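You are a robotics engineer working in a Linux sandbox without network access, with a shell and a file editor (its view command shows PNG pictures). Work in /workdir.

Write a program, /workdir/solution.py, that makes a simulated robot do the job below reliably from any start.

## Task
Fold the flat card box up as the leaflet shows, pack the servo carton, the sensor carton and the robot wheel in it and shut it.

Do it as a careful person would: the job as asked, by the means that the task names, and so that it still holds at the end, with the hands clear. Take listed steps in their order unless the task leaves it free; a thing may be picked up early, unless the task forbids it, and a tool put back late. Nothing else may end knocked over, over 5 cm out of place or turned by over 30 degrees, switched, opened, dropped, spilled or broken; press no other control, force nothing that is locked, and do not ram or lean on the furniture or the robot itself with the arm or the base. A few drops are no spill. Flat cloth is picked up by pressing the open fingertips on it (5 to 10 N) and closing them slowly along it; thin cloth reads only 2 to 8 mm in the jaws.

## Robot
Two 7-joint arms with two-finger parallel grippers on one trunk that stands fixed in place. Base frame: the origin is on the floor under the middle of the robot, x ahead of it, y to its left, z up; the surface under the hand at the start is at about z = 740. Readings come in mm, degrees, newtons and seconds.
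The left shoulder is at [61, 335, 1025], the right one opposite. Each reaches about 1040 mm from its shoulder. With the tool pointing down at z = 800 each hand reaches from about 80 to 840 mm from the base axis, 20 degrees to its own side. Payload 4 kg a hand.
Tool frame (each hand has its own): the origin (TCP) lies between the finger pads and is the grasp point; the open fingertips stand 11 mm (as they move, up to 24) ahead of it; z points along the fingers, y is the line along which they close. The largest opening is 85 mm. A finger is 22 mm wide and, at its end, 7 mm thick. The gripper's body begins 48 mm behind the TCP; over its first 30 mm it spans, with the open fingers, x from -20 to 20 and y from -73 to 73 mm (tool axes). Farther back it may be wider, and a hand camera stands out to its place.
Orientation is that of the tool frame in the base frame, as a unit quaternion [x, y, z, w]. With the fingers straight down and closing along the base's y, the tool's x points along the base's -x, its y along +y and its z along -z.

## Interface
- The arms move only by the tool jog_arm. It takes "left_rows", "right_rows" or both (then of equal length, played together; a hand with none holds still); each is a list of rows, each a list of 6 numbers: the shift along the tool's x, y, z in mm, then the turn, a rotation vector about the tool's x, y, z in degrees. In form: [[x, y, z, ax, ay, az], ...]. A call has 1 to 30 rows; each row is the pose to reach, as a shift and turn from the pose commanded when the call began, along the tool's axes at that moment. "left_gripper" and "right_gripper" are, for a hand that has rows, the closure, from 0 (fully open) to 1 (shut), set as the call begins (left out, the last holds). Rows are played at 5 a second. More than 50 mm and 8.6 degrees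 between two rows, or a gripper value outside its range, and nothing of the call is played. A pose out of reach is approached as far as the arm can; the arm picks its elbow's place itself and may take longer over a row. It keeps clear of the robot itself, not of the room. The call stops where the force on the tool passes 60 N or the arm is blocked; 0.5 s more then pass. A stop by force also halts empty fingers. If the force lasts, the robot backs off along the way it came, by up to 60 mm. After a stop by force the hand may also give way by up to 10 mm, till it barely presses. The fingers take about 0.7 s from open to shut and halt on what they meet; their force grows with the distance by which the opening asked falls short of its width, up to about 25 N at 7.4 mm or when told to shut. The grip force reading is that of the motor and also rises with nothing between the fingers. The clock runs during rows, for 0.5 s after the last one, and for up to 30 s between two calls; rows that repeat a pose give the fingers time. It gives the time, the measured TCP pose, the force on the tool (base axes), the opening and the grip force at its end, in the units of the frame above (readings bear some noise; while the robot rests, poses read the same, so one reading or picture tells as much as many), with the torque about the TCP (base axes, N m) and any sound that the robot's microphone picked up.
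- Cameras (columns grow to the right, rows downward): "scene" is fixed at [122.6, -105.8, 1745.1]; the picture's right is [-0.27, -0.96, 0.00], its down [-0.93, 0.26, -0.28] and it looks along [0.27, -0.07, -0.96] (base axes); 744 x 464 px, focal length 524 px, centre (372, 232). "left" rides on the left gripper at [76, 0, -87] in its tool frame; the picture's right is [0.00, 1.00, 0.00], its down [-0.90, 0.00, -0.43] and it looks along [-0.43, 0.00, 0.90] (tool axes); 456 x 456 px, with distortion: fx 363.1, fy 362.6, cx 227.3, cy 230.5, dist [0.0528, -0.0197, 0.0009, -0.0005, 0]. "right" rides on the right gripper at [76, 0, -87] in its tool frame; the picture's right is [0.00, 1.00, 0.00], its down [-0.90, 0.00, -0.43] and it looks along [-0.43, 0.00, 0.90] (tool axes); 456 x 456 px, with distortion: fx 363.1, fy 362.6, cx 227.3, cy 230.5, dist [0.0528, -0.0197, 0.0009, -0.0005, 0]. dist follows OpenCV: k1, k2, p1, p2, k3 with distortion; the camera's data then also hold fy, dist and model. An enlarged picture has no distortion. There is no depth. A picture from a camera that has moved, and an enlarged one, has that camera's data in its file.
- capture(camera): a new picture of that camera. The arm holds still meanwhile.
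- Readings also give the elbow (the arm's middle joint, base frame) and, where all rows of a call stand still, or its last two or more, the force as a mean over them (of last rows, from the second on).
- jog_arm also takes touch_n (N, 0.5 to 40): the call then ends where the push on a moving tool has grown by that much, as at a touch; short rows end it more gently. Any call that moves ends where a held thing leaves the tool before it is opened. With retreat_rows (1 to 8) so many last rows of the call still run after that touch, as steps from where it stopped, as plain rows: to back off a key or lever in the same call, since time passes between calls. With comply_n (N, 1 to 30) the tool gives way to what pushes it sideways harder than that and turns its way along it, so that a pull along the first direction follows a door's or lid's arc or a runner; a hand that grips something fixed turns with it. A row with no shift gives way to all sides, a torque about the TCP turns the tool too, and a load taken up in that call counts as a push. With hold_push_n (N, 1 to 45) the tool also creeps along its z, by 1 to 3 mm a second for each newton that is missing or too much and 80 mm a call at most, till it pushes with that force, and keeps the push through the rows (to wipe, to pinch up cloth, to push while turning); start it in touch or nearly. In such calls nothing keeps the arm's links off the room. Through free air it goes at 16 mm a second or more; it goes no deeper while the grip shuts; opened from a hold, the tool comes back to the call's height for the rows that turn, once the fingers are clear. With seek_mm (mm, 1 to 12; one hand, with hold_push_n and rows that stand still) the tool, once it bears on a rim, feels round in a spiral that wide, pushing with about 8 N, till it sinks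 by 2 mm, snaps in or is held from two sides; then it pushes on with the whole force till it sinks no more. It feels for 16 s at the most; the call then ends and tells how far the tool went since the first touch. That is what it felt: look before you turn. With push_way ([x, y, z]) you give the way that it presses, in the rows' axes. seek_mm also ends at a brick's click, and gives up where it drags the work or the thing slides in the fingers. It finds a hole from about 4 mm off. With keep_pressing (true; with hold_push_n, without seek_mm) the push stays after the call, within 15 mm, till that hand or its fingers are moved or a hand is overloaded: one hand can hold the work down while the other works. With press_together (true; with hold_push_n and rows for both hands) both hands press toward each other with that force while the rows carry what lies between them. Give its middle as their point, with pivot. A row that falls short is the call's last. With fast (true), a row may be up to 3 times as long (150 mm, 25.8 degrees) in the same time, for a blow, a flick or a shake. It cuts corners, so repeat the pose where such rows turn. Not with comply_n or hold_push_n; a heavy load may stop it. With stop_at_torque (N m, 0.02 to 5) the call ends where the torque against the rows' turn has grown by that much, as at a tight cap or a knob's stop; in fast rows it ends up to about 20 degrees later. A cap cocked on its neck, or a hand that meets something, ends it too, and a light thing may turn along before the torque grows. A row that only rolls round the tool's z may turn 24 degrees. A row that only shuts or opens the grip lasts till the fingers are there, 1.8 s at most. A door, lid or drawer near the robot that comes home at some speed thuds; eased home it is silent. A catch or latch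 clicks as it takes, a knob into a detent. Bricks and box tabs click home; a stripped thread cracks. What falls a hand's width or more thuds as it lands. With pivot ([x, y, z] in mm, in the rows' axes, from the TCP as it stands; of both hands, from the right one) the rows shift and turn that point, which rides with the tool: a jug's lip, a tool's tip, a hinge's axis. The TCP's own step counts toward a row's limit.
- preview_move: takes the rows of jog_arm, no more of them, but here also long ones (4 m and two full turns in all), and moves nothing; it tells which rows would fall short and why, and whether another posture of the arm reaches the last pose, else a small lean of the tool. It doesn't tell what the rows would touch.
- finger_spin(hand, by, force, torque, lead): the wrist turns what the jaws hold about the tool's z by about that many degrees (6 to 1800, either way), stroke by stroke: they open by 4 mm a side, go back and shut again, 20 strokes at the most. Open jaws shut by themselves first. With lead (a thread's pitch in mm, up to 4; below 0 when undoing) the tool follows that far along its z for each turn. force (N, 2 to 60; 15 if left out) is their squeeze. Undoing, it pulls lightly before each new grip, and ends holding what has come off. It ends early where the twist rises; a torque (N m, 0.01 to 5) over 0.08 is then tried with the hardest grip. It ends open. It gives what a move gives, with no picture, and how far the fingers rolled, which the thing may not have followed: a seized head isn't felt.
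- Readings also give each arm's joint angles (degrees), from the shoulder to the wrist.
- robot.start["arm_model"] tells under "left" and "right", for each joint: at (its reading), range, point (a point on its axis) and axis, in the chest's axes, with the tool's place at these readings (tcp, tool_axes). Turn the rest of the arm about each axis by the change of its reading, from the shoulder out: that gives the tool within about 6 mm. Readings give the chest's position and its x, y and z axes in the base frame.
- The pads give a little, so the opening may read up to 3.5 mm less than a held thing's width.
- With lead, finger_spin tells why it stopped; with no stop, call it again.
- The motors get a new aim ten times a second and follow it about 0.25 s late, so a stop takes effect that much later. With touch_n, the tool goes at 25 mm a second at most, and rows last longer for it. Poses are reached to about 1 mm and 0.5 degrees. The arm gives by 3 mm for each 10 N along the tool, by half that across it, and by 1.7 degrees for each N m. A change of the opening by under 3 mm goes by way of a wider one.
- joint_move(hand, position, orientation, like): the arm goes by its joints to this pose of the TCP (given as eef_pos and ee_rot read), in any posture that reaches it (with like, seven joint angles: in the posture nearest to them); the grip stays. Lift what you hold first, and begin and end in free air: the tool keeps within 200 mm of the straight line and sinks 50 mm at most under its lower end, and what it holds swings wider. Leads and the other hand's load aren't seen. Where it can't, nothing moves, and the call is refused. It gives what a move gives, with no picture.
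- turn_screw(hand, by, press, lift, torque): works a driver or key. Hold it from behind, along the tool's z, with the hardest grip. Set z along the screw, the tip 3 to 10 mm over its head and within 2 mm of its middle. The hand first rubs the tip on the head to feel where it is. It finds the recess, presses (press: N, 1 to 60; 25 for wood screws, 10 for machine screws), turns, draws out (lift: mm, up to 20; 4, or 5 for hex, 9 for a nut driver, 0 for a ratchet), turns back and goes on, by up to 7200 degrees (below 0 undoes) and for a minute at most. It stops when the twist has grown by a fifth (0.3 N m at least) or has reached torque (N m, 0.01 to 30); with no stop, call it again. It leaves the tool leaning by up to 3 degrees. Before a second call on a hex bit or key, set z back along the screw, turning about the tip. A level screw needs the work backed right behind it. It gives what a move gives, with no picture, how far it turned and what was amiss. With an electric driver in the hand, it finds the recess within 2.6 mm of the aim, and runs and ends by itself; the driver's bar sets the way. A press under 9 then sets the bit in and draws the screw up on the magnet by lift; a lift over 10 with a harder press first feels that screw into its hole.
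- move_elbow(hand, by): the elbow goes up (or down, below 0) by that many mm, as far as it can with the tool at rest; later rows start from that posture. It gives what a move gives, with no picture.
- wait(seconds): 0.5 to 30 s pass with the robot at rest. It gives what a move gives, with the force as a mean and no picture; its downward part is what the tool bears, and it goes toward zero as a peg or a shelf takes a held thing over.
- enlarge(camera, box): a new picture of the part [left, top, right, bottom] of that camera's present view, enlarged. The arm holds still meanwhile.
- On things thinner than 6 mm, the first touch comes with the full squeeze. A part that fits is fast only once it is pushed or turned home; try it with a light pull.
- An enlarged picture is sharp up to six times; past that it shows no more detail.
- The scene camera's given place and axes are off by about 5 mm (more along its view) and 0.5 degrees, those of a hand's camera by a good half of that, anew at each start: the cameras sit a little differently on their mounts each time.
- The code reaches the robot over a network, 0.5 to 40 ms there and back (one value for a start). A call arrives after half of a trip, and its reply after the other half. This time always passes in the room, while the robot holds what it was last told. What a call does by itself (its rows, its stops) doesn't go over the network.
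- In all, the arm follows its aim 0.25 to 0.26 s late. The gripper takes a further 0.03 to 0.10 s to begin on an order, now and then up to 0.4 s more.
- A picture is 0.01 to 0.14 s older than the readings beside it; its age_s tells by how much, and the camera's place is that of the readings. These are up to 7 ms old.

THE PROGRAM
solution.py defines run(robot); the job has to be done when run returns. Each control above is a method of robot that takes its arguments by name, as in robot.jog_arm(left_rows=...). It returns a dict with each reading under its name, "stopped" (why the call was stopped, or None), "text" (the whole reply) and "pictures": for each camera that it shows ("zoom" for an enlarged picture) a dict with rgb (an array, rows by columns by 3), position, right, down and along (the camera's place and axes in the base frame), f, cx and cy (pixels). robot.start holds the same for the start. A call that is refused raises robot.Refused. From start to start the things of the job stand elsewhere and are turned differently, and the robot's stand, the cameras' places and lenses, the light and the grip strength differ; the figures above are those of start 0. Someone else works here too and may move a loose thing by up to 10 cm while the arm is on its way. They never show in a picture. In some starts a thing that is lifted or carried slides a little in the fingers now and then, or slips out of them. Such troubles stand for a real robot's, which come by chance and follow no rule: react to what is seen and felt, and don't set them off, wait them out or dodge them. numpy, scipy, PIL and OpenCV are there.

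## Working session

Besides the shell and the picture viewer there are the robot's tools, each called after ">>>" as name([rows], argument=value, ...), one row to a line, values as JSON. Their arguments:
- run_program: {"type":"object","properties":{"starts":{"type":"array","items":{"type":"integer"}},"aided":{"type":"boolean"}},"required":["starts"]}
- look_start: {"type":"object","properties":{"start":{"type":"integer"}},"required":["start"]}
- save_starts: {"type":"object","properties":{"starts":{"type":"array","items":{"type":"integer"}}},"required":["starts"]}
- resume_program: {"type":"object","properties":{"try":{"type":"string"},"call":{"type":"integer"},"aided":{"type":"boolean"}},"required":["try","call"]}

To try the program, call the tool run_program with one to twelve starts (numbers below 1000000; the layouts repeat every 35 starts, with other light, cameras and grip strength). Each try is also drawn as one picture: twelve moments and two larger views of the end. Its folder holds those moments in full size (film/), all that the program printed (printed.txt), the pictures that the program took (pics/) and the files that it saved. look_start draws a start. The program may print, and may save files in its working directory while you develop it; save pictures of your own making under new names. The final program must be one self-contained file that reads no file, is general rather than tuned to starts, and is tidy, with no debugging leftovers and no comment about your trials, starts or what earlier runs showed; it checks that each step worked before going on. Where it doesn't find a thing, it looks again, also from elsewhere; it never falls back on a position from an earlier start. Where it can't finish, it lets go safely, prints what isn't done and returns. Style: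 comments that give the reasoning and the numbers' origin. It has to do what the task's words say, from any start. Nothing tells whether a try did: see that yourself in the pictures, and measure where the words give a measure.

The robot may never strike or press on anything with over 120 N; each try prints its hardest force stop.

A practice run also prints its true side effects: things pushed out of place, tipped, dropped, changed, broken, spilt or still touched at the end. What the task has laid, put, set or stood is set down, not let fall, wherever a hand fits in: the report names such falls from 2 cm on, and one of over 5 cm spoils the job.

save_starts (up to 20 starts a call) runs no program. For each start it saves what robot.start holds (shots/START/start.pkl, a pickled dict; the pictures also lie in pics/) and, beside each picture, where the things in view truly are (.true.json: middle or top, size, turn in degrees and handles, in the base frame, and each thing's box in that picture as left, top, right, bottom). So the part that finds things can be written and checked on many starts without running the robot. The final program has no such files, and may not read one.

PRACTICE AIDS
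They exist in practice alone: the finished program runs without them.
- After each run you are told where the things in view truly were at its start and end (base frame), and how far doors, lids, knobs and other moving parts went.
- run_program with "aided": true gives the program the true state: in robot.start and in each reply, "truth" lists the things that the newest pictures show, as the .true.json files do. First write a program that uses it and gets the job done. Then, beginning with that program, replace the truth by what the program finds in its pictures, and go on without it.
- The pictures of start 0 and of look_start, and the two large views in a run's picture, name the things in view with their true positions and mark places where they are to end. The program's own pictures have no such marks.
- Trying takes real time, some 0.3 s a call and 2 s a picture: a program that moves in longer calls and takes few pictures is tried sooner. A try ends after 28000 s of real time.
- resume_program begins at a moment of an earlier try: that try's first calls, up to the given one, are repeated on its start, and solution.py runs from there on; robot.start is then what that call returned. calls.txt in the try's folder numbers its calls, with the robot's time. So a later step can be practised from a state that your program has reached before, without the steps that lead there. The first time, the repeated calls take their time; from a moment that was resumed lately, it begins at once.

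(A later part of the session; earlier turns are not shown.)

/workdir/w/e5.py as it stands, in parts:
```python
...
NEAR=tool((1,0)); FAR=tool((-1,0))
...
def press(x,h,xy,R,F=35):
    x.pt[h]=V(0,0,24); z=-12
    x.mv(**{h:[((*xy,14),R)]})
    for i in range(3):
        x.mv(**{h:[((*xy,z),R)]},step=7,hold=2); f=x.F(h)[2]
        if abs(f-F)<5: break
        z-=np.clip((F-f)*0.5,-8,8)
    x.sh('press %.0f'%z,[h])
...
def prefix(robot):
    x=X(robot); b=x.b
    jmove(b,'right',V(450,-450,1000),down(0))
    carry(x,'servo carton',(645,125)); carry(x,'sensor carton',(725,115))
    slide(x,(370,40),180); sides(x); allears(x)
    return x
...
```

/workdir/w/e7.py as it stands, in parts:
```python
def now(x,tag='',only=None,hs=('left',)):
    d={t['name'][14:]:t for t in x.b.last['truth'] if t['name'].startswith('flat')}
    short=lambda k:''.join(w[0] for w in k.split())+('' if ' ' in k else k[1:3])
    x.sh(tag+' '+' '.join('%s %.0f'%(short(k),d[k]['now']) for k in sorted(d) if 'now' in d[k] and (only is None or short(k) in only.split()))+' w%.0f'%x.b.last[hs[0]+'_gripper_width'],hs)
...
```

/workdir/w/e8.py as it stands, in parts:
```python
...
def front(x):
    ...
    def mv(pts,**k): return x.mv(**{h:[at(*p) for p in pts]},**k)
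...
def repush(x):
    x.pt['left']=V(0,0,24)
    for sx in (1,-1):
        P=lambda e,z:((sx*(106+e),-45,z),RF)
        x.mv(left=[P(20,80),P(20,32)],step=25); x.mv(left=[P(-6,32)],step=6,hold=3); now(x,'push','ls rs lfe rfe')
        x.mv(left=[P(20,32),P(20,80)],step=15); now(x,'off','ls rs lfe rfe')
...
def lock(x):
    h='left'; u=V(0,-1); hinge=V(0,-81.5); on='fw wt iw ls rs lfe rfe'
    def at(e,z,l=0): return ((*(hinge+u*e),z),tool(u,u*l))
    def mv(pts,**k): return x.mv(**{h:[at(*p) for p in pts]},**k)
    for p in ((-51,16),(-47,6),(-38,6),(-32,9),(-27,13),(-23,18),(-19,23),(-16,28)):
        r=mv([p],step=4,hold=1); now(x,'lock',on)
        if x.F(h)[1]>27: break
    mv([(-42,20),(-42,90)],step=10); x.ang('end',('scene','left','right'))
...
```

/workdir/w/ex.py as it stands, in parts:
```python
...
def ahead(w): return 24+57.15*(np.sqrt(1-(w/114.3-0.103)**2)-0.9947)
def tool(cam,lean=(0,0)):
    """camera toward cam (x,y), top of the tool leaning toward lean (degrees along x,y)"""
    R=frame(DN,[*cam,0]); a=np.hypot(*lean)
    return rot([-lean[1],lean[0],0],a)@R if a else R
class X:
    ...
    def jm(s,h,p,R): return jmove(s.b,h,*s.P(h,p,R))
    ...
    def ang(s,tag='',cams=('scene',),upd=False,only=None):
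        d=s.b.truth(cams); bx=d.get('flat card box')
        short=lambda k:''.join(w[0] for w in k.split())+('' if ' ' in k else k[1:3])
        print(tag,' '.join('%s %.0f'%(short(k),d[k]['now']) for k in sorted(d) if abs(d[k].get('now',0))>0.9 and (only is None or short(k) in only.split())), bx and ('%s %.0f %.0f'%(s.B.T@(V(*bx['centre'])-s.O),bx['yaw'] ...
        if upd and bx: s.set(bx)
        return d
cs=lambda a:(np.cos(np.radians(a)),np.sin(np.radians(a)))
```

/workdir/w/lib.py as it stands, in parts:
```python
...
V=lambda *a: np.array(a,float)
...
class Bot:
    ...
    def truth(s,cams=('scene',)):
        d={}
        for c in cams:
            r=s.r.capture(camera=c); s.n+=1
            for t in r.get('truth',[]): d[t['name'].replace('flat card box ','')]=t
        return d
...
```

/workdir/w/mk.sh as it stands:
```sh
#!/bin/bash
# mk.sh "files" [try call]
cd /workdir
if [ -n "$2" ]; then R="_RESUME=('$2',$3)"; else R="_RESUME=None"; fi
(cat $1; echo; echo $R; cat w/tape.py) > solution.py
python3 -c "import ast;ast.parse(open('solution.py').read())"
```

>>> resume_program(try="031_start2", call=107, aided=true)

```text
start 2: the program ran to its end; ended at 267 s after 12 calls; force stops 0; side effects: kit servo on the floor; kit box is still touched; picture: runs/033_start2/film.png
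truly, at the start (base frame, mm): flat card box middle [425.0, -216.0, 741.0], turned -177.0 degrees; servo carton middle [411.0, 88.0, 752.0], turned 141.0 degrees; flat card box inside top [425.0, -217.0, 743.0], turned -177.0 degrees; sensor carton middle [248.0, -61.0, 750.0], turned -115.0 degrees; robot wheel middle [561.0, 141.0, 750.0], turned 131.0 degrees; flat card box left side middle [543.0, -210.0, 741.0], turned to 0.0 degrees (shut 90.0, open 0.0); box leaflet middle [697.0, -174.0, 873.0], turned -86.0 degrees; flat card box left back ear middle [548.0, -317.0, 741.0], turned to 0.0 degrees (shut 90.0, open 0.0); flat card box back wall middle [430.0, -324.0, 741.0], turned to -0.0 degrees (shut 90.0, open 0.0); flat card box left front ear middle [538.0, -103.0, 741.0], turned to -0.0 degrees (shut 90.0, open 0.0); flat card box front wall middle [420.0, -107.0, 741.0], turned to -0.0 degrees (shut 90.0, open 0.0); flat card box wall top middle [419.0, -78.0, 741.0], turned to -0.0 degrees (shut 90.0, open 0.0); flat card box right side middle [307.0, -221.0, 741.0], turned to 0.0 degrees (shut 90.0, open 0.0); flat card box lid middle [435.0, -427.0, 741.0], turned to 0.0 degrees (shut 90.0, open 0.0); flat card box left lid wing middle [543.0, -425.0, 741.0], turned to 0.0 degrees (shut 90.0, open 0.0); flat card box right back ear middle [312.0, -329.0, 741.0], turned to 0.0 degrees (shut 90.0, open 0.0)
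truly, at the end (base frame, mm): flat card box middle [388.0, 10.0, 741.0], turned -179.0 degrees; flat card box inside top [388.0, 8.0, 743.0], turned -179.0 degrees; sensor carton middle [725.0, 114.0, 750.0], turned -90.0 degrees; robot wheel middle [561.0, 141.0, 750.0], turned 131.0 degrees; flat card box back wall middle [391.0, -98.0, 742.0], turned to 0.5 degrees (shut 90.0, open 0.0); flat card box right back ear middle [328.0, -72.0, 767.0], turned to 85.4 degrees (shut 90.0, open 0.0); flat card box inner wall middle [385.0, 100.0, 804.0], turned to 37.7 degrees (shut 90.0, open 0.0); flat card box left back ear middle [452.0, -70.0, 768.0], turned to 82.5 degrees (shut 90.0, open 0.0); flat card box wall top middle [385.0, 123.0, 787.0], turned to 56.6 degrees (shut 90.0, open 0.0); flat card box front wall middle [385.0, 108.0, 763.0], turned to 52.0 degrees (shut 90.0, open 0.0); flat card box right side middle [297.0, 8.0, 768.0], turned to 91.3 degrees (shut 90.0, open 0.0); flat card box right front ear middle [324.0, 87.0, 767.0], turned to 89.5 degrees (shut 90.0, open 0.0); flat card box left side middle [479.0, 12.0, 768.0], turned to 90.1 degrees (shut 90.0, open 0.0); flat card box lid middle [393.0, -201.0, 742.0], turned to -0.6 degrees (shut 90.0, open 0.0); flat card box right lid wing middle [286.0, -207.0, 742.0], turned to 0.7 degrees (shut 90.0, open 0.0); flat card box left lid wing middle [501.0, -202.0, 742.0], turned to 0.9 degrees (shut 90.0, open 0.0)
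truly, parts that move: flat card box left side turns from 90 (shut) to 0 (open) degrees: 0 at the start, 0 to 90.3 on the way, 90.1 at the end; flat card box left back ear turns from 90 (shut) to 0 (open) degrees: 0 at the start, 0 to 82.6 on the way, 82.5 at the end; flat card box back wall turns from 90 (shut) to 0 (open) degrees: -0 at the start, -0 to 0.7 on the way, 0.5 at the end; flat card box left front ear turns from 90 (shut) to 0 (open) degrees: -0 at the start, -0 to -0 on the way, -0 at the end; flat card box front wall turns from 90 (shut) to 0 (open) degrees: -0 at the start, -0 to 90.5 on the way, 52 at the end; flat card box wall top turns from 90 (shut) to 0 (open) degrees: -0 at the start, -0 to 98.5 on the way, 56.6 at the end; flat card box right side turns from 90 (shut) to 0 (open) degrees: 0 at the start, 0 to 91.4 on the way, 91.3 at the end; flat card box lid turns from 90 (shut) to 0 (open) degrees: 0 at the start, -0.8 to 0 on the way, -0.6 at the end
#107 end fw 90 iw 41 lbe 83 lfe 90 ls 90 rbe 86 rfe 90 rs 91 wt 98 [0. 1. 1.] -179 0
#108 lock fw 90 iw 51 ls 90 rs 91 wt 98 w0 t256 l [  0.2 -28.1  16.7] F[1.1 1.7 4.4]
#109 lock fw 90 iw 59 ls 90 rs 91 wt 98 w0 t257 l [ -0.3 -31.1   8.1] F[1.1 3.4 4.8]
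#110 lock fw 89 iw 63 ls 90 rs 91 wt 97 w0 t258 l [ -0.3 -34.3   8.9] F[ 0.9 11.1  4.6]
#111 lock fw 89 iw 65 ls 90 rs 91 wt 96 w0 t260 l [ -0.3 -38.4  11.8] F[-1.9 14.1  2.4]
#112 lock fw 89 iw 66 ls 90 rs 91 wt 95 w0 t261 l [ -0.6 -41.5  14.5] F[ 0.3 17.1  0.4]
#113 lock fw 89 iw 67 ls 90 rs 91 wt 94 w0 t262 l [ -0.7 -45.   19.9] F[-0.9 17.2  0. ]
#114 lock fw 89 iw 68 ls 90 rs 91 wt 93 w0 t263 l [ -0.5 -48.2  24.8] F[-0.7 17.4  1.1]
#115 lock fw 89 iw 68 ls 90 rs 91 wt 93 w0 t264 l [ -0.7 -51.6  30.2] F[-1.4 18.8  1.3]
#119 end fw 52 iw 38 lbe 82 ls 90 rbe 85 rfe 90 rs 91 wt 57 [-1.1 -7.   1. ] -179 0
```

```bash
cd /workdir
cat >> w/e8.py <<'E'
def pinch(x):
    h='left'; on='fw wt iw ls rs lfe rfe'; x.ang('pre',upd=True)
    def D(y,z,l,w):
        x.pt[h]=V(0,-w/2,ahead(max(w,10))); return ((0,y,z),tool((-1,0),(0,-l)))
    x.mv(left=[D(-70,120,0,58)],grip={h:1-58/85})
    x.mv(left=[D(-160,90,30,58),D(-150,50,52,58),D(-122,36,52,58)]); x.b.truth(('scene','left')); now(x,'in',on)
    for pts,w in (([(-100,40,50),(-84,42,48)],58),([(-84,20,38)],58),([(-84,14,25)],58),([(-84,11,18)],46),([(-84,8,10)],33),([(-84,7,0)],28)):
        x.mv(left=[D(*p,w) for p in pts],grip={h:1-w/85},step=6,turn=5,hold=1); now(x,'w%d'%w,on)
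    for i in range(3): x.mv(left=[D(-74,7,0,0)],grip={h:1},hold=4); now(x,'shut',on)
    for y in (-78,-82): x.mv(left=[D(y,7,0,0)],hold=4); now(x,'pull',on)
    x.mv(left=[D(-78,7,0,0)],grip={h:0.65},hold=3); now(x,'open',on)
    x.mv(left=[D(-78,100,0,0)]); x.ang('end',('scene','left','right'),upd=True)
def run(robot):
    x=prefix(robot); x.b.truth(); repush(x); front(x); lock(x); pinch(x)
E
w/mk.sh "w/lib.py w/ex.py w/e5.py w/e7.py w/e8.py" 033_start2 119
```

```text
(no output)
```

>>> resume_program(try="033_start2", call=119, aided=true)

```text
start 2: the program ran to its end; ended at 293 s after 21 calls; force stops 0; side effects: kit servo on the floor; kit box is still touched; kit box front is still touched; kit box roll is still touched; kit box inner is still touched; kit box back is still touched; picture: runs/034_start2/film.png
truly, at the start (base frame, mm): flat card box middle [425.0, -216.0, 741.0], turned -177.0 degrees; servo carton middle [411.0, 88.0, 752.0], turned 141.0 degrees; flat card box inside top [425.0, -217.0, 743.0], turned -177.0 degrees; sensor carton middle [248.0, -61.0, 750.0], turned -115.0 degrees; robot wheel middle [561.0, 141.0, 750.0], turned 131.0 degrees; flat card box left side middle [543.0, -210.0, 741.0], turned to 0.0 degrees (shut 90.0, open 0.0); box leaflet middle [697.0, -174.0, 873.0], turned -86.0 degrees; flat card box left back ear middle [548.0, -317.0, 741.0], turned to 0.0 degrees (shut 90.0, open 0.0); flat card box back wall middle [430.0, -324.0, 741.0], turned to -0.0 degrees (shut 90.0, open 0.0); flat card box left front ear middle [538.0, -103.0, 741.0], turned to -0.0 degrees (shut 90.0, open 0.0); flat card box front wall middle [420.0, -107.0, 741.0], turned to -0.0 degrees (shut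 90.0, open 0.0); flat card box wall top middle [419.0, -78.0, 741.0], turned to -0.0 degrees (shut 90.0, open 0.0); flat card box right side middle [307.0, -221.0, 741.0], turned to 0.0 degrees (shut 90.0, open 0.0); flat card box lid middle [435.0, -427.0, 741.0], turned to 0.0 degrees (shut 90.0, open 0.0); flat card box left lid wing middle [543.0, -425.0, 741.0], turned to 0.0 degrees (shut 90.0, open 0.0); flat card box right back ear middle [312.0, -329.0, 741.0], turned to 0.0 degrees (shut 90.0, open 0.0)
truly, at the end (base frame, mm): flat card box middle [388.0, 20.0, 781.0], turned -179.0 degrees; flat card box inside top [388.0, 17.0, 781.0], turned -179.0 degrees; sensor carton middle [725.0, 114.0, 750.0], turned -90.0 degrees; robot wheel middle [561.0, 141.0, 750.0], turned 131.0 degrees; flat card box inner wall middle [387.0, 80.0, 871.0], turned to 107.5 degrees (shut 90.0, open 0.0); flat card box front wall middle [387.0, 98.0, 846.0], turned to 45.8 degrees (shut 90.0, open 0.0); flat card box wall top middle [387.0, 105.0, 875.0], turned to 13.6 degrees (shut 90.0, open 0.0); flat card box back wall middle [390.0, -79.0, 741.0], turned to 29.0 degrees (shut 90.0, open 0.0); flat card box right back ear middle [327.0, -65.0, 765.0], turned to 85.2 degrees (shut 90.0, open 0.0); flat card box left back ear middle [452.0, -64.0, 765.0], turned to 83.4 degrees (shut 90.0, open 0.0); flat card box right front ear middle [325.0, 75.0, 842.0], turned to 88.4 degrees (shut 90.0, open 0.0); flat card box right side middle [297.0, 5.0, 804.0], turned to 90.1 degrees (shut 90.0, open 0.0); flat card box left side middle [480.0, 8.0, 804.0], turned to 89.2 degrees (shut 90.0, open 0.0); flat card box lid middle [391.0, -181.0, 742.0], turned to -0.0 degrees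 (shut 90.0, open 0.0); flat card box right lid wing middle [284.0, -186.0, 742.0], turned to 0.6 degrees (shut 90.0, open 0.0); flat card box lid flap middle [393.0, -280.0, 742.0], turned to 0.4 degrees (shut 90.0, open 0.0)
truly, parts that move: flat card box left side turns from 90 (shut) to 0 (open) degrees: 0 at the start, 0 to 90.8 on the way, 89.2 at the end; flat card box left back ear turns from 90 (shut) to 0 (open) degrees: 0 at the start, 0 to 83.4 on the way, 83.4 at the end; flat card box back wall turns from 90 (shut) to 0 (open) degrees: -0 at the start, -0 to 29 on the way, 29 at the end; flat card box left front ear turns from 90 (shut) to 0 (open) degrees: -0 at the start, -0 to 90.9 on the way, 86.1 at the end; flat card box front wall turns from 90 (shut) to 0 (open) degrees: -0 at the start, -0 to 90.5 on the way, 45.8 at the end; flat card box wall top turns from 90 (shut) to 0 (open) degrees: -0 at the start, -0 to 98.5 on the way, 13.6 at the end; flat card box right side turns from 90 (shut) to 0 (open) degrees: 0 at the start, 0 to 91.5 on the way, 90.1 at the end; flat card box lid turns from 90 (shut) to 0 (open) degrees: 0 at the start, -0.8 to 0 on the way, -0 at the end
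#119 end fw 52 iw 38 lbe 82 ls 90 rbe 85 rfe 90 rs 91 wt 57 [-1.1 -7.   1. ] -179 0
#120 pre fw 52 iw 38 lbe 82 ls 90 rbe 85 rfe 90 rs 91 wt 57 [-1.1 -7.   1. ] -179 0
#124 in fw 52 iw 38 ls 90 rfe 90 rs 91 wt 57 w58 t272 l [   0.9 -123.3   36.9] F[0.8 0.2 0.1]
#125 w58 fw 85 iw 38 lfe 89 ls 90 rfe 90 rs 91 wt 56 w58 t274 l [ -0.  -84.3  42. ] F[-1.5 -1.2 -1.6]
#126 w58 fw 78 iw 41 lfe 89 ls 90 rfe 90 rs 91 wt 65 w58 t277 l [  0.4 -84.   19.2] F[ 0.1 -2.3 -1.8]
#127 w58 fw 74 iw 43 lfe 89 ls 90 rfe 90 rs 91 wt 68 w59 t278 l [  0.7 -83.8  13.6] F[-0.  -2.3 -0.6]
#128 w46 fw 73 iw 69 lfe 89 ls 90 rfe 89 rs 91 wt 51 w52 t280 l [  0.6 -81.6  13.4] F[ 1.6 -0.2  6.1]
#129 w33 fw 78 iw 106 lfe 89 ls 90 rfe 89 rs 91 wt 18 w46 t281 l [  0.2 -77.3  13.5] F[ 3.   7.7 10.1]
#130 w28 fw 81 iw 117 lfe 91 ls 91 rfe 91 rs 92 wt 9 w47 t282 l [  0.1 -78.1  11.2] F[3.4 3.4 8.1]
#131 shut fw 81 iw 116 lfe 89 ls 91 rfe 89 rs 92 wt 11 w47 t284 l [ -0.1 -64.4  10.5] F[ 1.7 11.9  3.9]
#132 shut fw 81 iw 115 lfe 89 ls 91 rfe 89 rs 92 wt 11 w47 t285 l [ -0.1 -64.5  10.1] F[ 1.4 11.8  3.5]
#133 shut fw 81 iw 115 lfe 89 ls 91 rfe 89 rs 92 wt 12 w47 t287 l [ -0.2 -64.5  10.1] F[ 1.3 11.5  3.6]
#134 pull fw 81 iw 115 lfe 89 ls 91 rfe 89 rs 92 wt 12 w47 t288 l [ -0.7 -64.9   9.9] F[ 2.1 17.8  3. ]
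#135 pull fw 81 iw 114 lfe 89 ls 91 rfe 89 rs 92 wt 12 w47 t290 l [ -1.5 -66.3  10. ] F[ 0.8 21.3  2.1]
#136 open fw 81 iw 114 lfe 89 ls 91 rfe 89 rs 92 wt 13 w47 t291 l [ -1.5 -66.5   9.9] F[-0.4 15.4  1. ]
#140 end bw 29 fw 46 iw 108 lbe 83 lfe 86 ls 89 rbe 85 rfe 88 rs 90 wt 14 [ -0.2 -10.   41. ] -179 29
```

```bash
cd /workdir && python3 - <<'E'
s=open('w/e8.py').read()
s=s.replace("(([(-100,40,50),(-84,42,48)],58),([(-84,20,38)],58),([(-84,14,25)],58),([(-84,11,18)],46),([(-84,8,10)],33),([(-84,7,0)],28))","(([(-100,40,50),(-79,42,50)],52),([(-77,22,40)],52),([(-77,17,28)],46),([(-78,13,18)],36),([(-80,9,8)],26),([(-82,7,0)],22))")
s=s.replace("grip={h:0.65}","grip={h:1-(x.b.last['left_gripper_width']+20)/85}")
open('w/e8.py','w').write(s)
E
w/mk.sh "w/lib.py w/ex.py w/e5.py w/e7.py w/e8.py" 034_start2 124
```

```text
(no output)
```

>>> resume_program(try="034_start2", call=124, aided=true)

```text
start 2: the program ran to its end; ended at 292 s after 16 calls; force stops 0; side effects: kit servo on the floor; kit box is still touched; picture: runs/035_start2/film.png
truly, at the start (base frame, mm): flat card box middle [425.0, -216.0, 741.0], turned -177.0 degrees; servo carton middle [411.0, 88.0, 752.0], turned 141.0 degrees; flat card box inside top [425.0, -217.0, 743.0], turned -177.0 degrees; sensor carton middle [248.0, -61.0, 750.0], turned -115.0 degrees; robot wheel middle [561.0, 141.0, 750.0], turned 131.0 degrees; flat card box left side middle [543.0, -210.0, 741.0], turned to 0.0 degrees (shut 90.0, open 0.0); box leaflet middle [697.0, -174.0, 873.0], turned -86.0 degrees; flat card box left back ear middle [548.0, -317.0, 741.0], turned to 0.0 degrees (shut 90.0, open 0.0); flat card box back wall middle [430.0, -324.0, 741.0],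 turned to -0.0 degrees (shut 90.0, open 0.0); flat card box left front ear middle [538.0, -103.0, 741.0], turned to -0.0 degrees (shut 90.0, open 0.0); flat card box front wall middle [420.0, -107.0, 741.0], turned to -0.0 degrees (shut 90.0, open 0.0); flat card box wall top middle [419.0, -78.0, 741.0], turned to -0.0 degrees (shut 90.0, open 0.0); flat card box right side middle [307.0, -221.0, 741.0], turned to 0.0 degrees (shut 90.0, open 0.0); flat card box lid middle [435.0, -427.0, 741.0], turned to 0.0 degrees (shut 90.0, open 0.0); flat card box left lid wing middle [543.0, -425.0, 741.0], turned to 0.0 degrees (shut 90.0, open 0.0); flat card box right back ear middle [312.0, -329.0, 741.0], turned to 0.0 degrees (shut 90.0, open 0.0)
truly, at the end (base frame, mm): flat card box middle [389.0, 5.0, 741.0], turned -179.0 degrees; flat card box inside top [389.0, 3.0, 743.0], turned -179.0 degrees; sensor carton middle [725.0, 114.0, 750.0], turned -90.0 degrees; robot wheel middle [561.0, 141.0, 750.0], turned 131.0 degrees; flat card box back wall middle [391.0, -103.0, 742.0], turned to 0.3 degrees (shut 90.0, open 0.0); flat card box inner wall middle [387.0, 97.0, 804.0], turned to 49.3 degrees (shut 90.0, open 0.0); flat card box right back ear middle [329.0, -77.0, 767.0], turned to 85.4 degrees (shut 90.0, open 0.0); flat card box left back ear middle [453.0, -76.0, 768.0], turned to 82.4 degrees (shut 90.0, open 0.0); flat card box wall top middle [387.0, 119.0, 787.0], turned to 46.2 degrees (shut 90.0, open 0.0); flat card box front wall middle [387.0, 103.0, 762.0], turned to 51.5 degrees (shut 90.0, open 0.0); flat card box right side middle [298.0, 3.0, 768.0], turned to 91.4 degrees (shut 90.0, open 0.0); flat card box left side middle [480.0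, 7.0, 768.0], turned to 90.3 degrees (shut 90.0, open 0.0); flat card box left front ear middle [449.0, 85.0, 768.0], turned to 89.0 degrees (shut 90.0, open 0.0); flat card box right front ear middle [326.0, 83.0, 767.0], turned to 88.9 degrees (shut 90.0, open 0.0); flat card box lid middle [393.0, -206.0, 742.0], turned to -0.3 degrees (shut 90.0, open 0.0); flat card box right lid wing middle [286.0, -212.0, 742.0], turned to 0.6 degrees (shut 90.0, open 0.0)
truly, parts that move: flat card box left side turns from 90 (shut) to 0 (open) degrees: 0 at the start, 0 to 91.9 on the way, 90.3 at the end; flat card box left back ear turns from 90 (shut) to 0 (open) degrees: 0 at the start, 0 to 82.5 on the way, 82.4 at the end; flat card box back wall turns from 90 (shut) to 0 (open) degrees: -0 at the start, -0 to 0.5 on the way, 0.3 at the end; flat card box left front ear turns from 90 (shut) to 0 (open) degrees: -0 at the start, -0 to 99.2 on the way, 89 at the end; flat card box front wall turns from 90 (shut) to 0 (open) degrees: -0 at the start, -0 to 90.5 on the way, 51.5 at the end; flat card box wall top turns from 90 (shut) to 0 (open) degrees: -0 at the start, -0 to 60.5 on the way, 46.2 at the end; flat card box right side turns from 90 (shut) to 0 (open) degrees: 0 at the start, 0 to 91.4 on the way, 91.4 at the end; flat card box lid turns from 90 (shut) to 0 (open) degrees: 0 at the start, -0.6 to 0 on the way, -0.3 at the end
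#124 in fw 52 iw 38 ls 90 rfe 90 rs 91 wt 57 w58 t272 l [   0.9 -123.3   36.9] F[0.8 0.2 0.1]
#125 w52 fw 90 iw 38 lfe 90 ls 90 rfe 90 rs 91 wt 56 w53 t275 l [  0.1 -79.6  42. ] F[-1.3 -2.  -0.2]
#126 w52 fw 63 iw 49 lfe 90 ls 90 rfe 90 rs 91 wt 60 w59 t277 l [ -0.2 -82.2  19.6] F[ -0.4 -11.3  -0.1]
#127 w46 fw 63 iw 65 lfe 93 ls 90 rfe 90 rs 91 wt 54 w53 t278 l [  0.2 -81.2  18. ] F[  0.  -10.1   7.5]
#128 w36 fw 69 iw 84 lfe 98 ls 91 rfe 90 rs 91 wt 36 w51 t279 l [ -0.2 -76.6  18. ] F[ 1.8 -1.9 13.5]
#129 w26 fw 71 iw 93 lfe 99 ls 92 rfe 91 rs 91 wt 28 w52 t281 l [ -0.4 -74.6  15.3] F[ 3.1  2.7 15.1]
#130 w22 fw 71 iw 94 lfe 98 ls 92 rfe 91 rs 91 wt 27 w56 t282 l [ -0.8 -77.2  10.3] F[2.  3.1 8.3]
#131 shut fw 70 iw 88 lfe 93 ls 92 rfe 89 rs 91 wt 33 w57 t283 l [ -0.8 -67.3  10. ] F[0.5 9.2 6.6]
#132 shut fw 70 iw 87 lfe 89 ls 92 rfe 89 rs 91 wt 33 w57 t285 l [ -0.8 -67.7  10.1] F[0.6 8.6 6.9]
#133 shut fw 69 iw 87 lfe 89 ls 92 rfe 89 rs 91 wt 33 w57 t286 l [ -0.9 -67.9  10.2] F[0.5 7.7 7.3]
#134 pull fw 69 iw 87 lfe 89 ls 92 rfe 89 rs 91 wt 34 w57 t288 l [ -1.2 -68.4  10.3] F[ 1.8 12.3  7.6]
#135 pull fw 68 iw 86 lfe 89 ls 92 rfe 89 rs 91 wt 34 w56 t289 l [ -1.5 -70.5  11.1] F[ 1.4 15.4  7.7]
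#136 open fw 52 iw 50 lfe 89 ls 90 rfe 89 rs 91 wt 46 w77 t291 l [ -0.2 -78.3   5.9] F[0.2 0.1 0.1]
#140 end fw 52 iw 49 lbe 82 lfe 89 ls 90 rbe 85 rfe 89 rs 91 wt 46 [-0.9  5.   1. ] -179 0
```

```bash
cd /workdir && python3 - <<'E'
s=open('w/e8.py').read()
s=s.replace("([(-77,22,40)],52),([(-77,17,28)],46),([(-78,13,18)],36),([(-80,9,8)],26),([(-82,7,0)],22))","([(-79,45,45)],36),([(-79,43,20)],36),([(-79,30,17)],36),([(-79,20,10)],33),([(-80,12,4)],27),([(-82,7,0)],22))")
open('w/e8.py','w').write(s)
E
w/mk.sh "w/lib.py w/ex.py w/e5.py w/e7.py w/e8.py" 034_start2 124
```

```text
(no output)
```

>>> resume_program(try="034_start2", call=124, aided=true)

```text
start 2: the program ran to its end; ended at 294 s after 17 calls; force stops 0; side effects: kit servo on the floor; kit box is still touched; picture: runs/036_start2/film.png
truly, at the start (base frame, mm): flat card box middle [425.0, -216.0, 741.0], turned -177.0 degrees; servo carton middle [411.0, 88.0, 752.0], turned 141.0 degrees; flat card box inside top [425.0, -217.0, 743.0], turned -177.0 degrees; sensor carton middle [248.0, -61.0, 750.0], turned -115.0 degrees; robot wheel middle [561.0, 141.0, 750.0], turned 131.0 degrees; flat card box left side middle [543.0, -210.0, 741.0], turned to 0.0 degrees (shut 90.0, open 0.0); box leaflet middle [697.0, -174.0, 873.0], turned -86.0 degrees; flat card box left back ear middle [548.0, -317.0, 741.0], turned to 0.0 degrees (shut 90.0, open 0.0); flat card box back wall middle [430.0, -324.0, 741.0], turned to -0.0 degrees (shut 90.0, open 0.0); flat card box left front ear middle [538.0, -103.0, 741.0], turned to -0.0 degrees (shut 90.0, open 0.0); flat card box front wall middle [420.0, -107.0, 741.0], turned to -0.0 degrees (shut 90.0, open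 0.0); flat card box wall top middle [419.0, -78.0, 741.0], turned to -0.0 degrees (shut 90.0, open 0.0); flat card box right side middle [307.0, -221.0, 741.0], turned to 0.0 degrees (shut 90.0, open 0.0); flat card box lid middle [435.0, -427.0, 741.0], turned to 0.0 degrees (shut 90.0, open 0.0); flat card box left lid wing middle [543.0, -425.0, 741.0], turned to 0.0 degrees (shut 90.0, open 0.0); flat card box right back ear middle [312.0, -329.0, 741.0], turned to 0.0 degrees (shut 90.0, open 0.0)
truly, at the end (base frame, mm): flat card box middle [389.0, 19.0, 741.0], turned -179.0 degrees; flat card box inside top [389.0, 17.0, 743.0], turned -179.0 degrees; sensor carton middle [725.0, 114.0, 750.0], turned -90.0 degrees; robot wheel middle [561.0, 141.0, 750.0], turned 131.0 degrees; flat card box back wall middle [390.0, -90.0, 742.0], turned to 0.0 degrees (shut 90.0, open 0.0); flat card box right back ear middle [328.0, -63.0, 767.0], turned to 85.2 degrees (shut 90.0, open 0.0); flat card box left back ear middle [452.0, -63.0, 768.0], turned to 82.3 degrees (shut 90.0, open 0.0); flat card box inner wall middle [387.0, 106.0, 799.0], turned to 50.6 degrees (shut 90.0, open 0.0); flat card box wall top middle [387.0, 132.0, 787.0], turned to 56.7 degrees (shut 90.0, open 0.0); flat card box front wall middle [387.0, 117.0, 763.0], turned to 52.1 degrees (shut 90.0, open 0.0); flat card box right side middle [298.0, 17.0, 768.0], turned to 91.1 degrees (shut 90.0, open 0.0); flat card box left front ear middle [450.0, 98.0, 768.0], turned to 88.9 degrees (shut 90.0, open 0.0); flat card box right front ear middle [326.0, 96.0, 767.0], turned to 89.4 degrees (shut 90.0, open 0.0); flat card box left side middle [480.0, 20.0, 768.0], turned to 89.9 degrees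 (shut 90.0, open 0.0); flat card box lid middle [392.0, -193.0, 742.0], turned to -0.0 degrees (shut 90.0, open 0.0); flat card box right lid wing middle [284.0, -198.0, 742.0], turned to 0.6 degrees (shut 90.0, open 0.0)
truly, parts that move: flat card box left side turns from 90 (shut) to 0 (open) degrees: 0 at the start, 0 to 90.1 on the way, 89.9 at the end; flat card box left back ear turns from 90 (shut) to 0 (open) degrees: 0 at the start, 0 to 82.5 on the way, 82.3 at the end; flat card box back wall turns from 90 (shut) to 0 (open) degrees: -0 at the start, -0 to 0.4 on the way, 0 at the end; flat card box left front ear turns from 90 (shut) to 0 (open) degrees: -0 at the start, -0 to 90.2 on the way, 88.9 at the end; flat card box front wall turns from 90 (shut) to 0 (open) degrees: -0 at the start, -0 to 90.5 on the way, 52.1 at the end; flat card box wall top turns from 90 (shut) to 0 (open) degrees: -0 at the start, -0 to 96.1 on the way, 56.7 at the end; flat card box right side turns from 90 (shut) to 0 (open) degrees: 0 at the start, 0 to 91.3 on the way, 91.1 at the end; flat card box lid turns from 90 (shut) to 0 (open) degrees: 0 at the start, -0.4 to 0 on the way, -0 at the end
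#124 in fw 52 iw 38 ls 90 rfe 90 rs 91 wt 57 w58 t272 l [   0.9 -123.3   36.9] F[0.8 0.2 0.1]
#125 w52 fw 90 iw 38 lfe 90 ls 90 rfe 90 rs 91 wt 56 w53 t275 l [ -0.  -79.4  41.8] F[-0.1 -4.   1.3]
#126 w36 fw 89 iw 38 lfe 90 ls 90 rfe 90 rs 91 wt 56 w37 t276 l [  0.7 -79.7  44.4] F[-1.3 -1.1 -0.2]
#127 w36 fw 90 iw 38 lfe 90 ls 90 rfe 90 rs 91 wt 60 w37 t278 l [  1.1 -78.9  42.4] F[ 1.8 -1.4 -0.3]
#128 w36 fw 90 iw 45 lfe 90 ls 90 rfe 90 rs 91 wt 75 w37 t279 l [ -1.  -79.   29.4] F[-1.7 -1.6  2.4]
#129 w33 fw 88 iw 56 lfe 90 ls 90 rfe 90 rs 91 wt 86 w34 t281 l [ -0.4 -80.4  18.9] F[ 1.2 -0.1  1.6]
#130    >> ['stopped in row 3 (left hand): the held thing left the tool; the commanded pose is now the measured one']
#130 w27 fw 89 iw 57 lfe 90 ls 90 rfe 90 rs 91 wt 94 w30 t282 l [ -1.  -79.3  12.9] F[1.1 0.2 1.3]
#131 w22 fw 89 iw 64 lfe 90 ls 90 rfe 90 rs 91 wt 96 w24 t283 l [ -1.5 -80.4  12.7] F[-0.2  3.  11.6]
#132 shut fw 89 iw 70 lfe 90 ls 90 rfe 90 rs 91 wt 92 w23 t285 l [ -1.6 -70.5  12.3] F[0.9 3.9 9.8]
#133 shut fw 89 iw 77 lfe 90 ls 90 rfe 90 rs 91 wt 87 w22 t287 l [ -1.6 -71.5  12.6] F[ 0.7  3.4 10. ]
#134 shut fw 89 iw 79 lfe 90 ls 90 rfe 90 rs 91 wt 86 w21 t288 l [ -1.6 -71.7  12.6] F[0.2 2.7 9.7]
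#135 pull fw 89 iw 86 lfe 90 ls 90 rfe 90 rs 91 wt 81 w19 t290 l [ -2.2 -73.8  12.5] F[ 1.7  4.9 11.6]
#136 pull fw 89 iw 93 lfe 90 ls 90 rfe 90 rs 91 wt 77 w17 t291 l [ -2.8 -78.2  12.6] F[ 0.6  5.6 10.5]
#137 open fw 88 iw 83 lfe 90 ls 90 rfe 90 rs 91 wt 75 w38 t293 l [ -0.5 -77.6   7.4] F[0.1 0.9 0.3]
#141 end fw 52 iw 51 lbe 82 lfe 89 ls 90 rbe 85 rfe 89 rs 91 wt 57 [-1.2 -9.   1. ] -179 0
```

```bash
cd /workdir && python3 - <<'E'
s=open('w/e8.py').read()
s=s.replace("([(-80,12,4)],27),([(-82,7,0)],22))","([(-80,10,4)],34),([(-81,4,0)],34),([(-81,4,0)],34))")
s=s.replace("""    for i in range(3): x.mv(left=[D(-74,7,0,0)],grip={h:1},hold=4); now(x,'shut',on)
    for y in (-78,-82): x.mv(left=[D(y,7,0,0)],hold=4); now(x,'pull',on)
""","""    for y,z in ((-72,6),(-78,9),(-82,12),(-85,14),(-85,14),(-85,8),(-80,4)): x.mv(left=[D(y,z,0,0)],grip={h:1},step=3,hold=4); now(x,'shut',on)
""")
open('w/e8.py','w').write(s)
E
w/mk.sh "w/lib.py w/ex.py w/e5.py w/e7.py w/e8.py" 036_start2 129
```

```text
(no output)
```

>>> resume_program(try="036_start2", call=129, aided=true)

```text
start 2: the program ran to its end; ended at 299 s after 15 calls; force stops 0; side effects: kit servo on the floor; kit box is still touched; picture: runs/037_start2/film.png
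truly, at the start (base frame, mm): flat card box middle [425.0, -216.0, 741.0], turned -177.0 degrees; servo carton middle [411.0, 88.0, 752.0], turned 141.0 degrees; flat card box inside top [425.0, -217.0, 743.0], turned -177.0 degrees; sensor carton middle [248.0, -61.0, 750.0], turned -115.0 degrees; robot wheel middle [561.0, 141.0, 750.0], turned 131.0 degrees; flat card box left side middle [543.0, -210.0, 741.0], turned to 0.0 degrees (shut 90.0, open 0.0); box leaflet middle [697.0, -174.0, 873.0], turned -86.0 degrees; flat card box left back ear middle [548.0, -317.0, 741.0], turned to 0.0 degrees (shut 90.0, open 0.0); flat card box back wall middle [430.0, -324.0, 741.0], turned to -0.0 degrees (shut 90.0, open 0.0); flat card box left front ear middle [538.0, -103.0, 741.0], turned to -0.0 degrees (shut 90.0, open 0.0); flat card box front wall middle [420.0, -107.0, 741.0], turned to -0.0 degrees (shut 90.0, open 0.0); flat card box wall top middle [419.0, -78.0, 741.0], turned to -0.0 degrees (shut 90.0, open 0.0); flat card box right side middle [307.0, -221.0, 741.0], turned to 0.0 degrees (shut 90.0, open 0.0); flat card box lid middle [435.0, -427.0, 741.0], turned to 0.0 degrees (shut 90.0, open 0.0); flat card box left lid wing middle [543.0, -425.0, 741.0], turned to 0.0 degrees (shut 90.0, open 0.0); flat card box right back ear middle [312.0, -329.0, 741.0], turned to 0.0 degrees (shut 90.0, open 0.0)
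truly, at the end (base frame, mm): flat card box middle [388.0, 10.0, 741.0], turned -179.0 degrees; flat card box inside top [388.0, 8.0, 743.0], turned -179.0 degrees; sensor carton middle [725.0, 114.0, 750.0], turned -90.0 degrees; robot wheel middle [561.0, 141.0, 750.0], turned 131.0 degrees; flat card box back wall middle [391.0, -99.0, 741.0], turned to 0.2 degrees (shut 90.0, open 0.0); flat card box right back ear middle [328.0, -73.0, 767.0], turned to 85.4 degrees (shut 90.0, open 0.0); flat card box wall top middle [386.0, 88.0, 795.0], turned to 76.1 degrees (shut 90.0, open 0.0); flat card box left back ear middle [453.0, -71.0, 768.0], turned to 82.4 degrees (shut 90.0, open 0.0); flat card box inner wall middle [386.0, 84.0, 770.0], turned to 102.9 degrees (shut 90.0, open 0.0); flat card box front wall middle [386.0, 91.0, 768.0], turned to 89.7 degrees (shut 90.0, open 0.0); flat card box right side middle [297.0, 7.0, 768.0], turned to 91.2 degrees (shut 90.0, open 0.0); flat card box left front ear middle [448.0, 89.0, 768.0], turned to 89.6 degrees (shut 90.0, open 0.0); flat card box left side middle [480.0, 12.0, 768.0], turned to 90.0 degrees (shut 90.0, open 0.0); flat card box lid middle [393.0, -202.0, 742.0], turned to -0.1 degrees (shut 90.0, open 0.0); flat card box right lid wing middle [286.0, -208.0, 742.0], turned to 0.6 degrees (shut 90.0, open 0.0); flat card box left lid wing middle [501.0, -202.0, 742.0], turned to 0.9 degrees (shut 90.0, open 0.0)
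truly, parts that move: flat card box left side turns from 90 (shut) to 0 (open) degrees: 0 at the start, 0 to 90.1 on the way, 90 at the end; flat card box left back ear turns from 90 (shut) to 0 (open) degrees: 0 at the start, 0 to 82.5 on the way, 82.4 at the end; flat card box back wall turns from 90 (shut) to 0 (open) degrees: -0 at the start, -0 to 2.2 on the way, 0.2 at the end; flat card box left front ear turns from 90 (shut) to 0 (open) degrees: -0 at the start, -0 to 90.2 on the way, 89.6 at the end; flat card box front wall turns from 90 (shut) to 0 (open) degrees: -0 at the start, -0 to 90.5 on the way, 89.7 at the end; flat card box wall top turns from 90 (shut) to 0 (open) degrees: -0 at the start, -0 to 93.2 on the way, 76.1 at the end; flat card box right side turns from 90 (shut) to 0 (open) degrees: 0 at the start, 0 to 91.3 on the way, 91.2 at the end; flat card box lid turns from 90 (shut) to 0 (open) degrees: 0 at the start, -0.4 to 0 on the way, -0.1 at the end
#129 w33 fw 88 iw 56 lfe 90 ls 90 rfe 90 rs 91 wt 86 w34 t281 l [ -0.4 -80.4  18.9] F[ 1.2 -0.1  1.6]
#130 w34 fw 88 iw 58 lfe 90 ls 90 rfe 90 rs 91 wt 92 w35 t282 l [ -0.8 -79.8   9. ] F[1.4 0.2 2.8]
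#131 w34 fw 89 iw 59 lfe 90 ls 90 rfe 90 rs 91 wt 93 w35 t283 l [ -0.1 -81.2   3.3] F[-0.5  1.9 -0.9]
#132 w34 fw 89 iw 59 lfe 90 ls 90 rfe 90 rs 91 wt 93 w35 t284 l [ -0.1 -81.2   3.4] F[ 0.2  2.2 -0.8]
#133 shut fw 90 iw 109 lfe 90 ls 90 rfe 90 rs 91 wt 71 w9 t286 l [  0.3 -74.8   3.9] F[-0.7 -3.8  0.2]
#134 shut fw 90 iw 109 lfe 90 ls 90 rfe 90 rs 91 wt 71 w10 t288 l [  0.  -74.8   6.1] F[ 1.3  6.7 -7.1]
#135 shut fw 90 iw 109 lfe 90 ls 90 rfe 90 rs 91 wt 71 w10 t290 l [ -0.3 -76.    8.4] F[ -0.7  13.3 -10. ]
#136 shut fw 90 iw 110 lfe 90 ls 90 rfe 90 rs 91 wt 70 w10 t291 l [ -0.3 -77.7   9.9] F[ -0.9  15.7 -11.4]
#137 shut fw 90 iw 110 lfe 90 ls 90 rfe 90 rs 91 wt 70 w10 t293 l [ -0.3 -78.2   9.9] F[ -0.8  14.3 -11.2]
#138 shut fw 90 iw 109 lfe 90 ls 90 rfe 90 rs 91 wt 71 w10 t295 l [ -0.3 -78.5   6.5] F[-0.8 10.3 -7.6]
#139 shut fw 90 iw 108 lfe 90 ls 90 rfe 90 rs 91 wt 72 w9 t297 l [ -0.3 -78.4   4.3] F[-0.3  2.4  1. ]
#140 open fw 90 iw 103 lfe 90 ls 90 rfe 90 rs 91 wt 76 w29 t298 l [  0.1 -78.    7. ] F[0.1 0.3 0.1]
#144 end fw 90 iw 103 lbe 82 lfe 90 ls 90 rbe 85 rs 91 wt 76 [0. 0. 1.] -179 0
```

```bash
cd /workdir
cat >> w/e8.py <<'E'
def seat(x):
    h='left'; on='fw wt iw ls rs'; x.pt[h]=V(0,0,24); R=tool((-1,0))
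    x.mv(left=[((0,-75,75),R)],grip={h:1},hold=2)
    for z in (56,50,44,38,32): x.mv(left=[((0,-75,z),R)],step=4,hold=3); now(x,'seat',on)
    x.mv(left=[((0,-75,90),R)],step=10,hold=3); x.ang('end',('scene','left','right'),upd=True)
def run(robot):
    x=prefix(robot); x.b.truth(); repush(x); front(x); lock(x); pinch(x); seat(x)
E
w/mk.sh "w/lib.py w/ex.py w/e5.py w/e7.py w/e8.py" 037_start2 144
```

```text
(no output)
```

>>> resume_program(try="037_start2", call=144, aided=true)

```text
start 2: the program ran to its end; ended at 311 s after 10 calls; force stops 0; side effects: kit servo on the floor; kit box is still touched; picture: runs/038_start2/film.png
truly, at the start (base frame, mm): flat card box middle [425.0, -216.0, 741.0], turned -177.0 degrees; servo carton middle [411.0, 88.0, 752.0], turned 141.0 degrees; flat card box inside top [425.0, -217.0, 743.0], turned -177.0 degrees; sensor carton middle [248.0, -61.0, 750.0], turned -115.0 degrees; robot wheel middle [561.0, 141.0, 750.0], turned 131.0 degrees; flat card box left side middle [543.0, -210.0, 741.0], turned to 0.0 degrees (shut 90.0, open 0.0); box leaflet middle [697.0, -174.0, 873.0], turned -86.0 degrees; flat card box left back ear middle [548.0, -317.0, 741.0], turned to 0.0 degrees (shut 90.0, open 0.0); flat card box back wall middle [430.0, -324.0, 741.0], turned to -0.0 degrees (shut 90.0, open 0.0); flat card box left front ear middle [538.0, -103.0, 741.0], turned to -0.0 degrees (shut 90.0, open 0.0); flat card box front wall middle [420.0, -107.0, 741.0], turned to -0.0 degrees (shut 90.0, open 0.0); flat card box wall top middle [419.0, -78.0, 741.0], turned to -0.0 degrees (shut 90.0, open 0.0); flat card box right side middle [307.0, -221.0, 741.0], turned to 0.0 degrees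 (shut 90.0, open 0.0); flat card box lid middle [435.0, -427.0, 741.0], turned to 0.0 degrees (shut 90.0, open 0.0); flat card box left lid wing middle [543.0, -425.0, 741.0], turned to 0.0 degrees (shut 90.0, open 0.0); flat card box right back ear middle [312.0, -329.0, 741.0], turned to 0.0 degrees (shut 90.0, open 0.0)
truly, at the end (base frame, mm): flat card box middle [388.0, 9.0, 741.0], turned -179.0 degrees; flat card box inside top [388.0, 7.0, 743.0], turned -179.0 degrees; sensor carton middle [725.0, 114.0, 750.0], turned -90.0 degrees; robot wheel middle [561.0, 141.0, 750.0], turned 131.0 degrees; flat card box back wall middle [391.0, -99.0, 741.0], turned to 0.2 degrees (shut 90.0, open 0.0); flat card box wall top middle [387.0, 87.0, 794.0], turned to 94.1 degrees (shut 90.0, open 0.0); flat card box right back ear middle [329.0, -73.0, 767.0], turned to 85.4 degrees (shut 90.0, open 0.0); flat card box left back ear middle [453.0, -72.0, 768.0], turned to 82.4 degrees (shut 90.0, open 0.0); flat card box front wall middle [386.0, 91.0, 768.0], turned to 89.5 degrees (shut 90.0, open 0.0); flat card box inner wall middle [387.0, 83.0, 768.0], turned to 85.1 degrees (shut 90.0, open 0.0); flat card box left front ear middle [449.0, 89.0, 768.0], turned to 89.6 degrees (shut 90.0, open 0.0); flat card box right side middle [297.0, 7.0, 768.0], turned to 91.2 degrees (shut 90.0, open 0.0); flat card box left side middle [480.0, 11.0, 768.0], turned to 90.0 degrees (shut 90.0, open 0.0); flat card box lid middle [393.0, -202.0, 742.0], turned to -0.1 degrees (shut 90.0, open 0.0); flat card box right lid wing middle [286.0, -208.0, 742.0], turned to 0.6 degrees (shut 90.0, open 0.0); flat card box left lid wing middle [501.0, -203.0, 742.0], turned to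 0.8 degrees (shut 90.0, open 0.0)
truly, parts that move: flat card box left side turns from 90 (shut) to 0 (open) degrees: 0 at the start, 0 to 90.1 on the way, 90 at the end; flat card box left back ear turns from 90 (shut) to 0 (open) degrees: 0 at the start, 0 to 82.4 on the way, 82.4 at the end; flat card box back wall turns from 90 (shut) to 0 (open) degrees: -0 at the start, -0 to 2.2 on the way, 0.2 at the end; flat card box left front ear turns from 90 (shut) to 0 (open) degrees: -0 at the start, -0 to 89.6 on the way, 89.6 at the end; flat card box front wall turns from 90 (shut) to 0 (open) degrees: -0 at the start, -0 to 90.5 on the way, 89.5 at the end; flat card box wall top turns from 90 (shut) to 0 (open) degrees: -0 at the start, -0 to 94.1 on the way, 94.1 at the end; flat card box right side turns from 90 (shut) to 0 (open) degrees: 0 at the start, 0 to 91.3 on the way, 91.2 at the end; flat card box lid turns from 90 (shut) to 0 (open) degrees: 0 at the start, -0.3 to 0 on the way, -0.1 at the end
#144 end fw 90 iw 103 lbe 82 lfe 90 ls 90 rbe 85 rs 91 wt 76 [0. 0. 1.] -179 0
#146    >> ['heard: click, click']
#146 seat fw 90 iw 99 ls 90 rs 91 wt 80 w0 t303 l [  0.5 -74.   56.7] F[0.7 0.2 3.6]
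#147 seat fw 90 iw 94 ls 90 rs 91 wt 85 w0 t304 l [  0.4 -73.   55.6] F[ 4.1 -0.7 16.5]
#148 seat fw 90 iw 86 ls 90 rs 91 wt 94 w0 t306 l [  0.4 -72.7  54.6] F[ 6.5 -1.6 27.6]
#149 seat fw 90 iw 86 ls 90 rs 91 wt 94 w0 t307 l [  0.3 -72.7  54.5] F[ 9.6 -2.9 39.1]
#150 seat fw 90 iw 86 ls 90 rs 91 wt 94 w0 t309 l [  0.2 -72.6  54.4] F[10.6 -4.7 50.3]
#154 end fw 90 iw 85 lbe 82 lfe 90 ls 90 rbe 85 rs 91 wt 94 [0. 1. 1.] -179 0
```

```bash
cd /workdir
cat > w/e9.py <<'E'
def fold2(x,h,hinge,u,L,over,on,zo=24,H=14,dwell=15):
    u=V(*u); hinge=V(*hinge); x.pt[h]=V(-11,0,24); U=V(*u,0)
    def at(e,z,l=0): return ((*(hinge+u*e),z),tool(u,u*l))
    def mv(pts,**k): return x.mv(**{h:[at(*p) for p in pts]},**k)
    mv([(L+6,75),(L+6,8)],hold=1); pre=13; x.b.truth(('scene',h))
    mv([(L+6,-1),(L-pre,-1)],step=5,hold=2); now(x,'sq',on,(h,))
    mv([(L*cs(a)[0]-pre,L*cs(a)[1]) for a in (4,10,20,30)]+[(L*cs(40)[0]-pre+2,L*cs(40)[1])],step=3,hold=2); now(x,'up',on,(h,))
    mv([(L*cs(25)[0],L*cs(25)[1]),(L+6,12),(L+6,3),(L-6,3)],step=7); now(x,'off',on,(h,))
    mv([(L*cs(a)[0]-6,L*cs(a)[1]-10,l) for a,l in((25,2),(35,5),(45,10))]+[(0,zo,10)],step=5,hold=1); now(x,'90',on,(h,))
    r=L-8
    mv([(r*cs(a)[0]+1.5*cs(a)[1]-2,min(1.5+r*cs(a)[1]-1.5*cs(a)[0],zo+(a-90)/3),min(10,(180-a)/3)) for a in np.linspace(100,over,7)],step=6,hold=dwell); now(x,'over',on,(h,))
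    mv([(-15,zo+8,10),(10,zo+8,10),(30,zo+8,10),(30,75,0)],step=15); now(x,'rel',on,(h,)); x.pt[h]=V(0,0,24)
def back(x):
    x.pt={h:V(0,0,24) for h in x.pt}; on='bw lid lf lbe rbe'
    x.mv(right=[((0,60,90),RH),((0,300,100),RB)]); x.jm('left',(0,-10,100),NEAR); press(x,'left',(0,-10),NEAR,25)
    h='right'; u=V(0,1); hinge=V(0,81.5); L=251; x.pt[h]=V(-11,0,24); pre=7
    def at(e,z,l=0): return ((*(hinge+u*e),z),tool(u,u*l))
    def mv(pts,**k): return x.mv(**{h:[at(*p) for p in pts]},**k)
    x.jm(h,*at(L+6,80)); mv([(L+6,8)],hold=1); x.b.truth(('scene',h))
    mv([(L+6,-1),(L-pre,-1)],step=5,hold=2); now(x,'sq',on,(h,))
    for aa in ((2,5,10),(15,20),(30,)):
        mv([((L-pre)*cs(a)[0],(L-pre)*cs(a)[1]) for a in aa],step=8,hold=1); now(x,'up',on,(h,))
    for aa in (((35,10),(40,14),(50,18)),((60,20),(70,20)),((80,20),(90,20),(96,20))):
        mv([((L-d)*cs(a)[0],(L-d)*cs(a)[1],15) for a,d in aa],step=15,hold=1); now(x,'arc',on,(h,))
    mv([(-24,230,15)],hold=8)
    mv([(231*cs(a)[0],231*cs(a)[1],15) for a in (80,65,50)]+[(L+10,150,15),(L+10,230,0)],step=25); now(x,'rel',on,(h,))
    x.pt[h]=V(0,0,24); x.jm(h,(-40,205,230),FAR); x.mv(right=[((-40,205,14),FAR)],step=20); press(x,h,(-40,205),FAR); now(x,'laid',on,(h,))
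    x.mv(left=[((0,-10,150),NEAR)],step=15); x.ang('up',('scene','left'))
def wings(x):
    x.mv(left=[((170,100,170),NEAR),((170,205,75),NEAR)])
    fold2(x,'left',(87.3,205),(1,0),44.4,180,'rlw lid bw')
    x.mv(left=[((40,205,75),NEAR)]); press(x,'left',(40,205),NEAR); x.mv(right=[((-40,205,75),FAR)])
    fold2(x,'right',(-87.3,205),(-1,0),44.4,180,'llw lid bw')
    x.mv(right=[((-100,330,90),tool((-1,1))),((40,350,90),RB)])
    fold2(x,'right',(40,287.7),(0,1),44.8,120,'lf lid bw')
    x.mv(left=[((40,205,170),NEAR)],step=15); x.ang('end',('scene','left','right'))
def run(robot):
    x=prefix(robot); x.b.truth(); repush(x); front(x); lock(x); pinch(x); seat(x); back(x); wings(x)
E
w/mk.sh "w/lib.py w/ex.py w/e5.py w/e7.py w/e8.py w/e9.py" 038_start2 154
```

```text
(no output)
```

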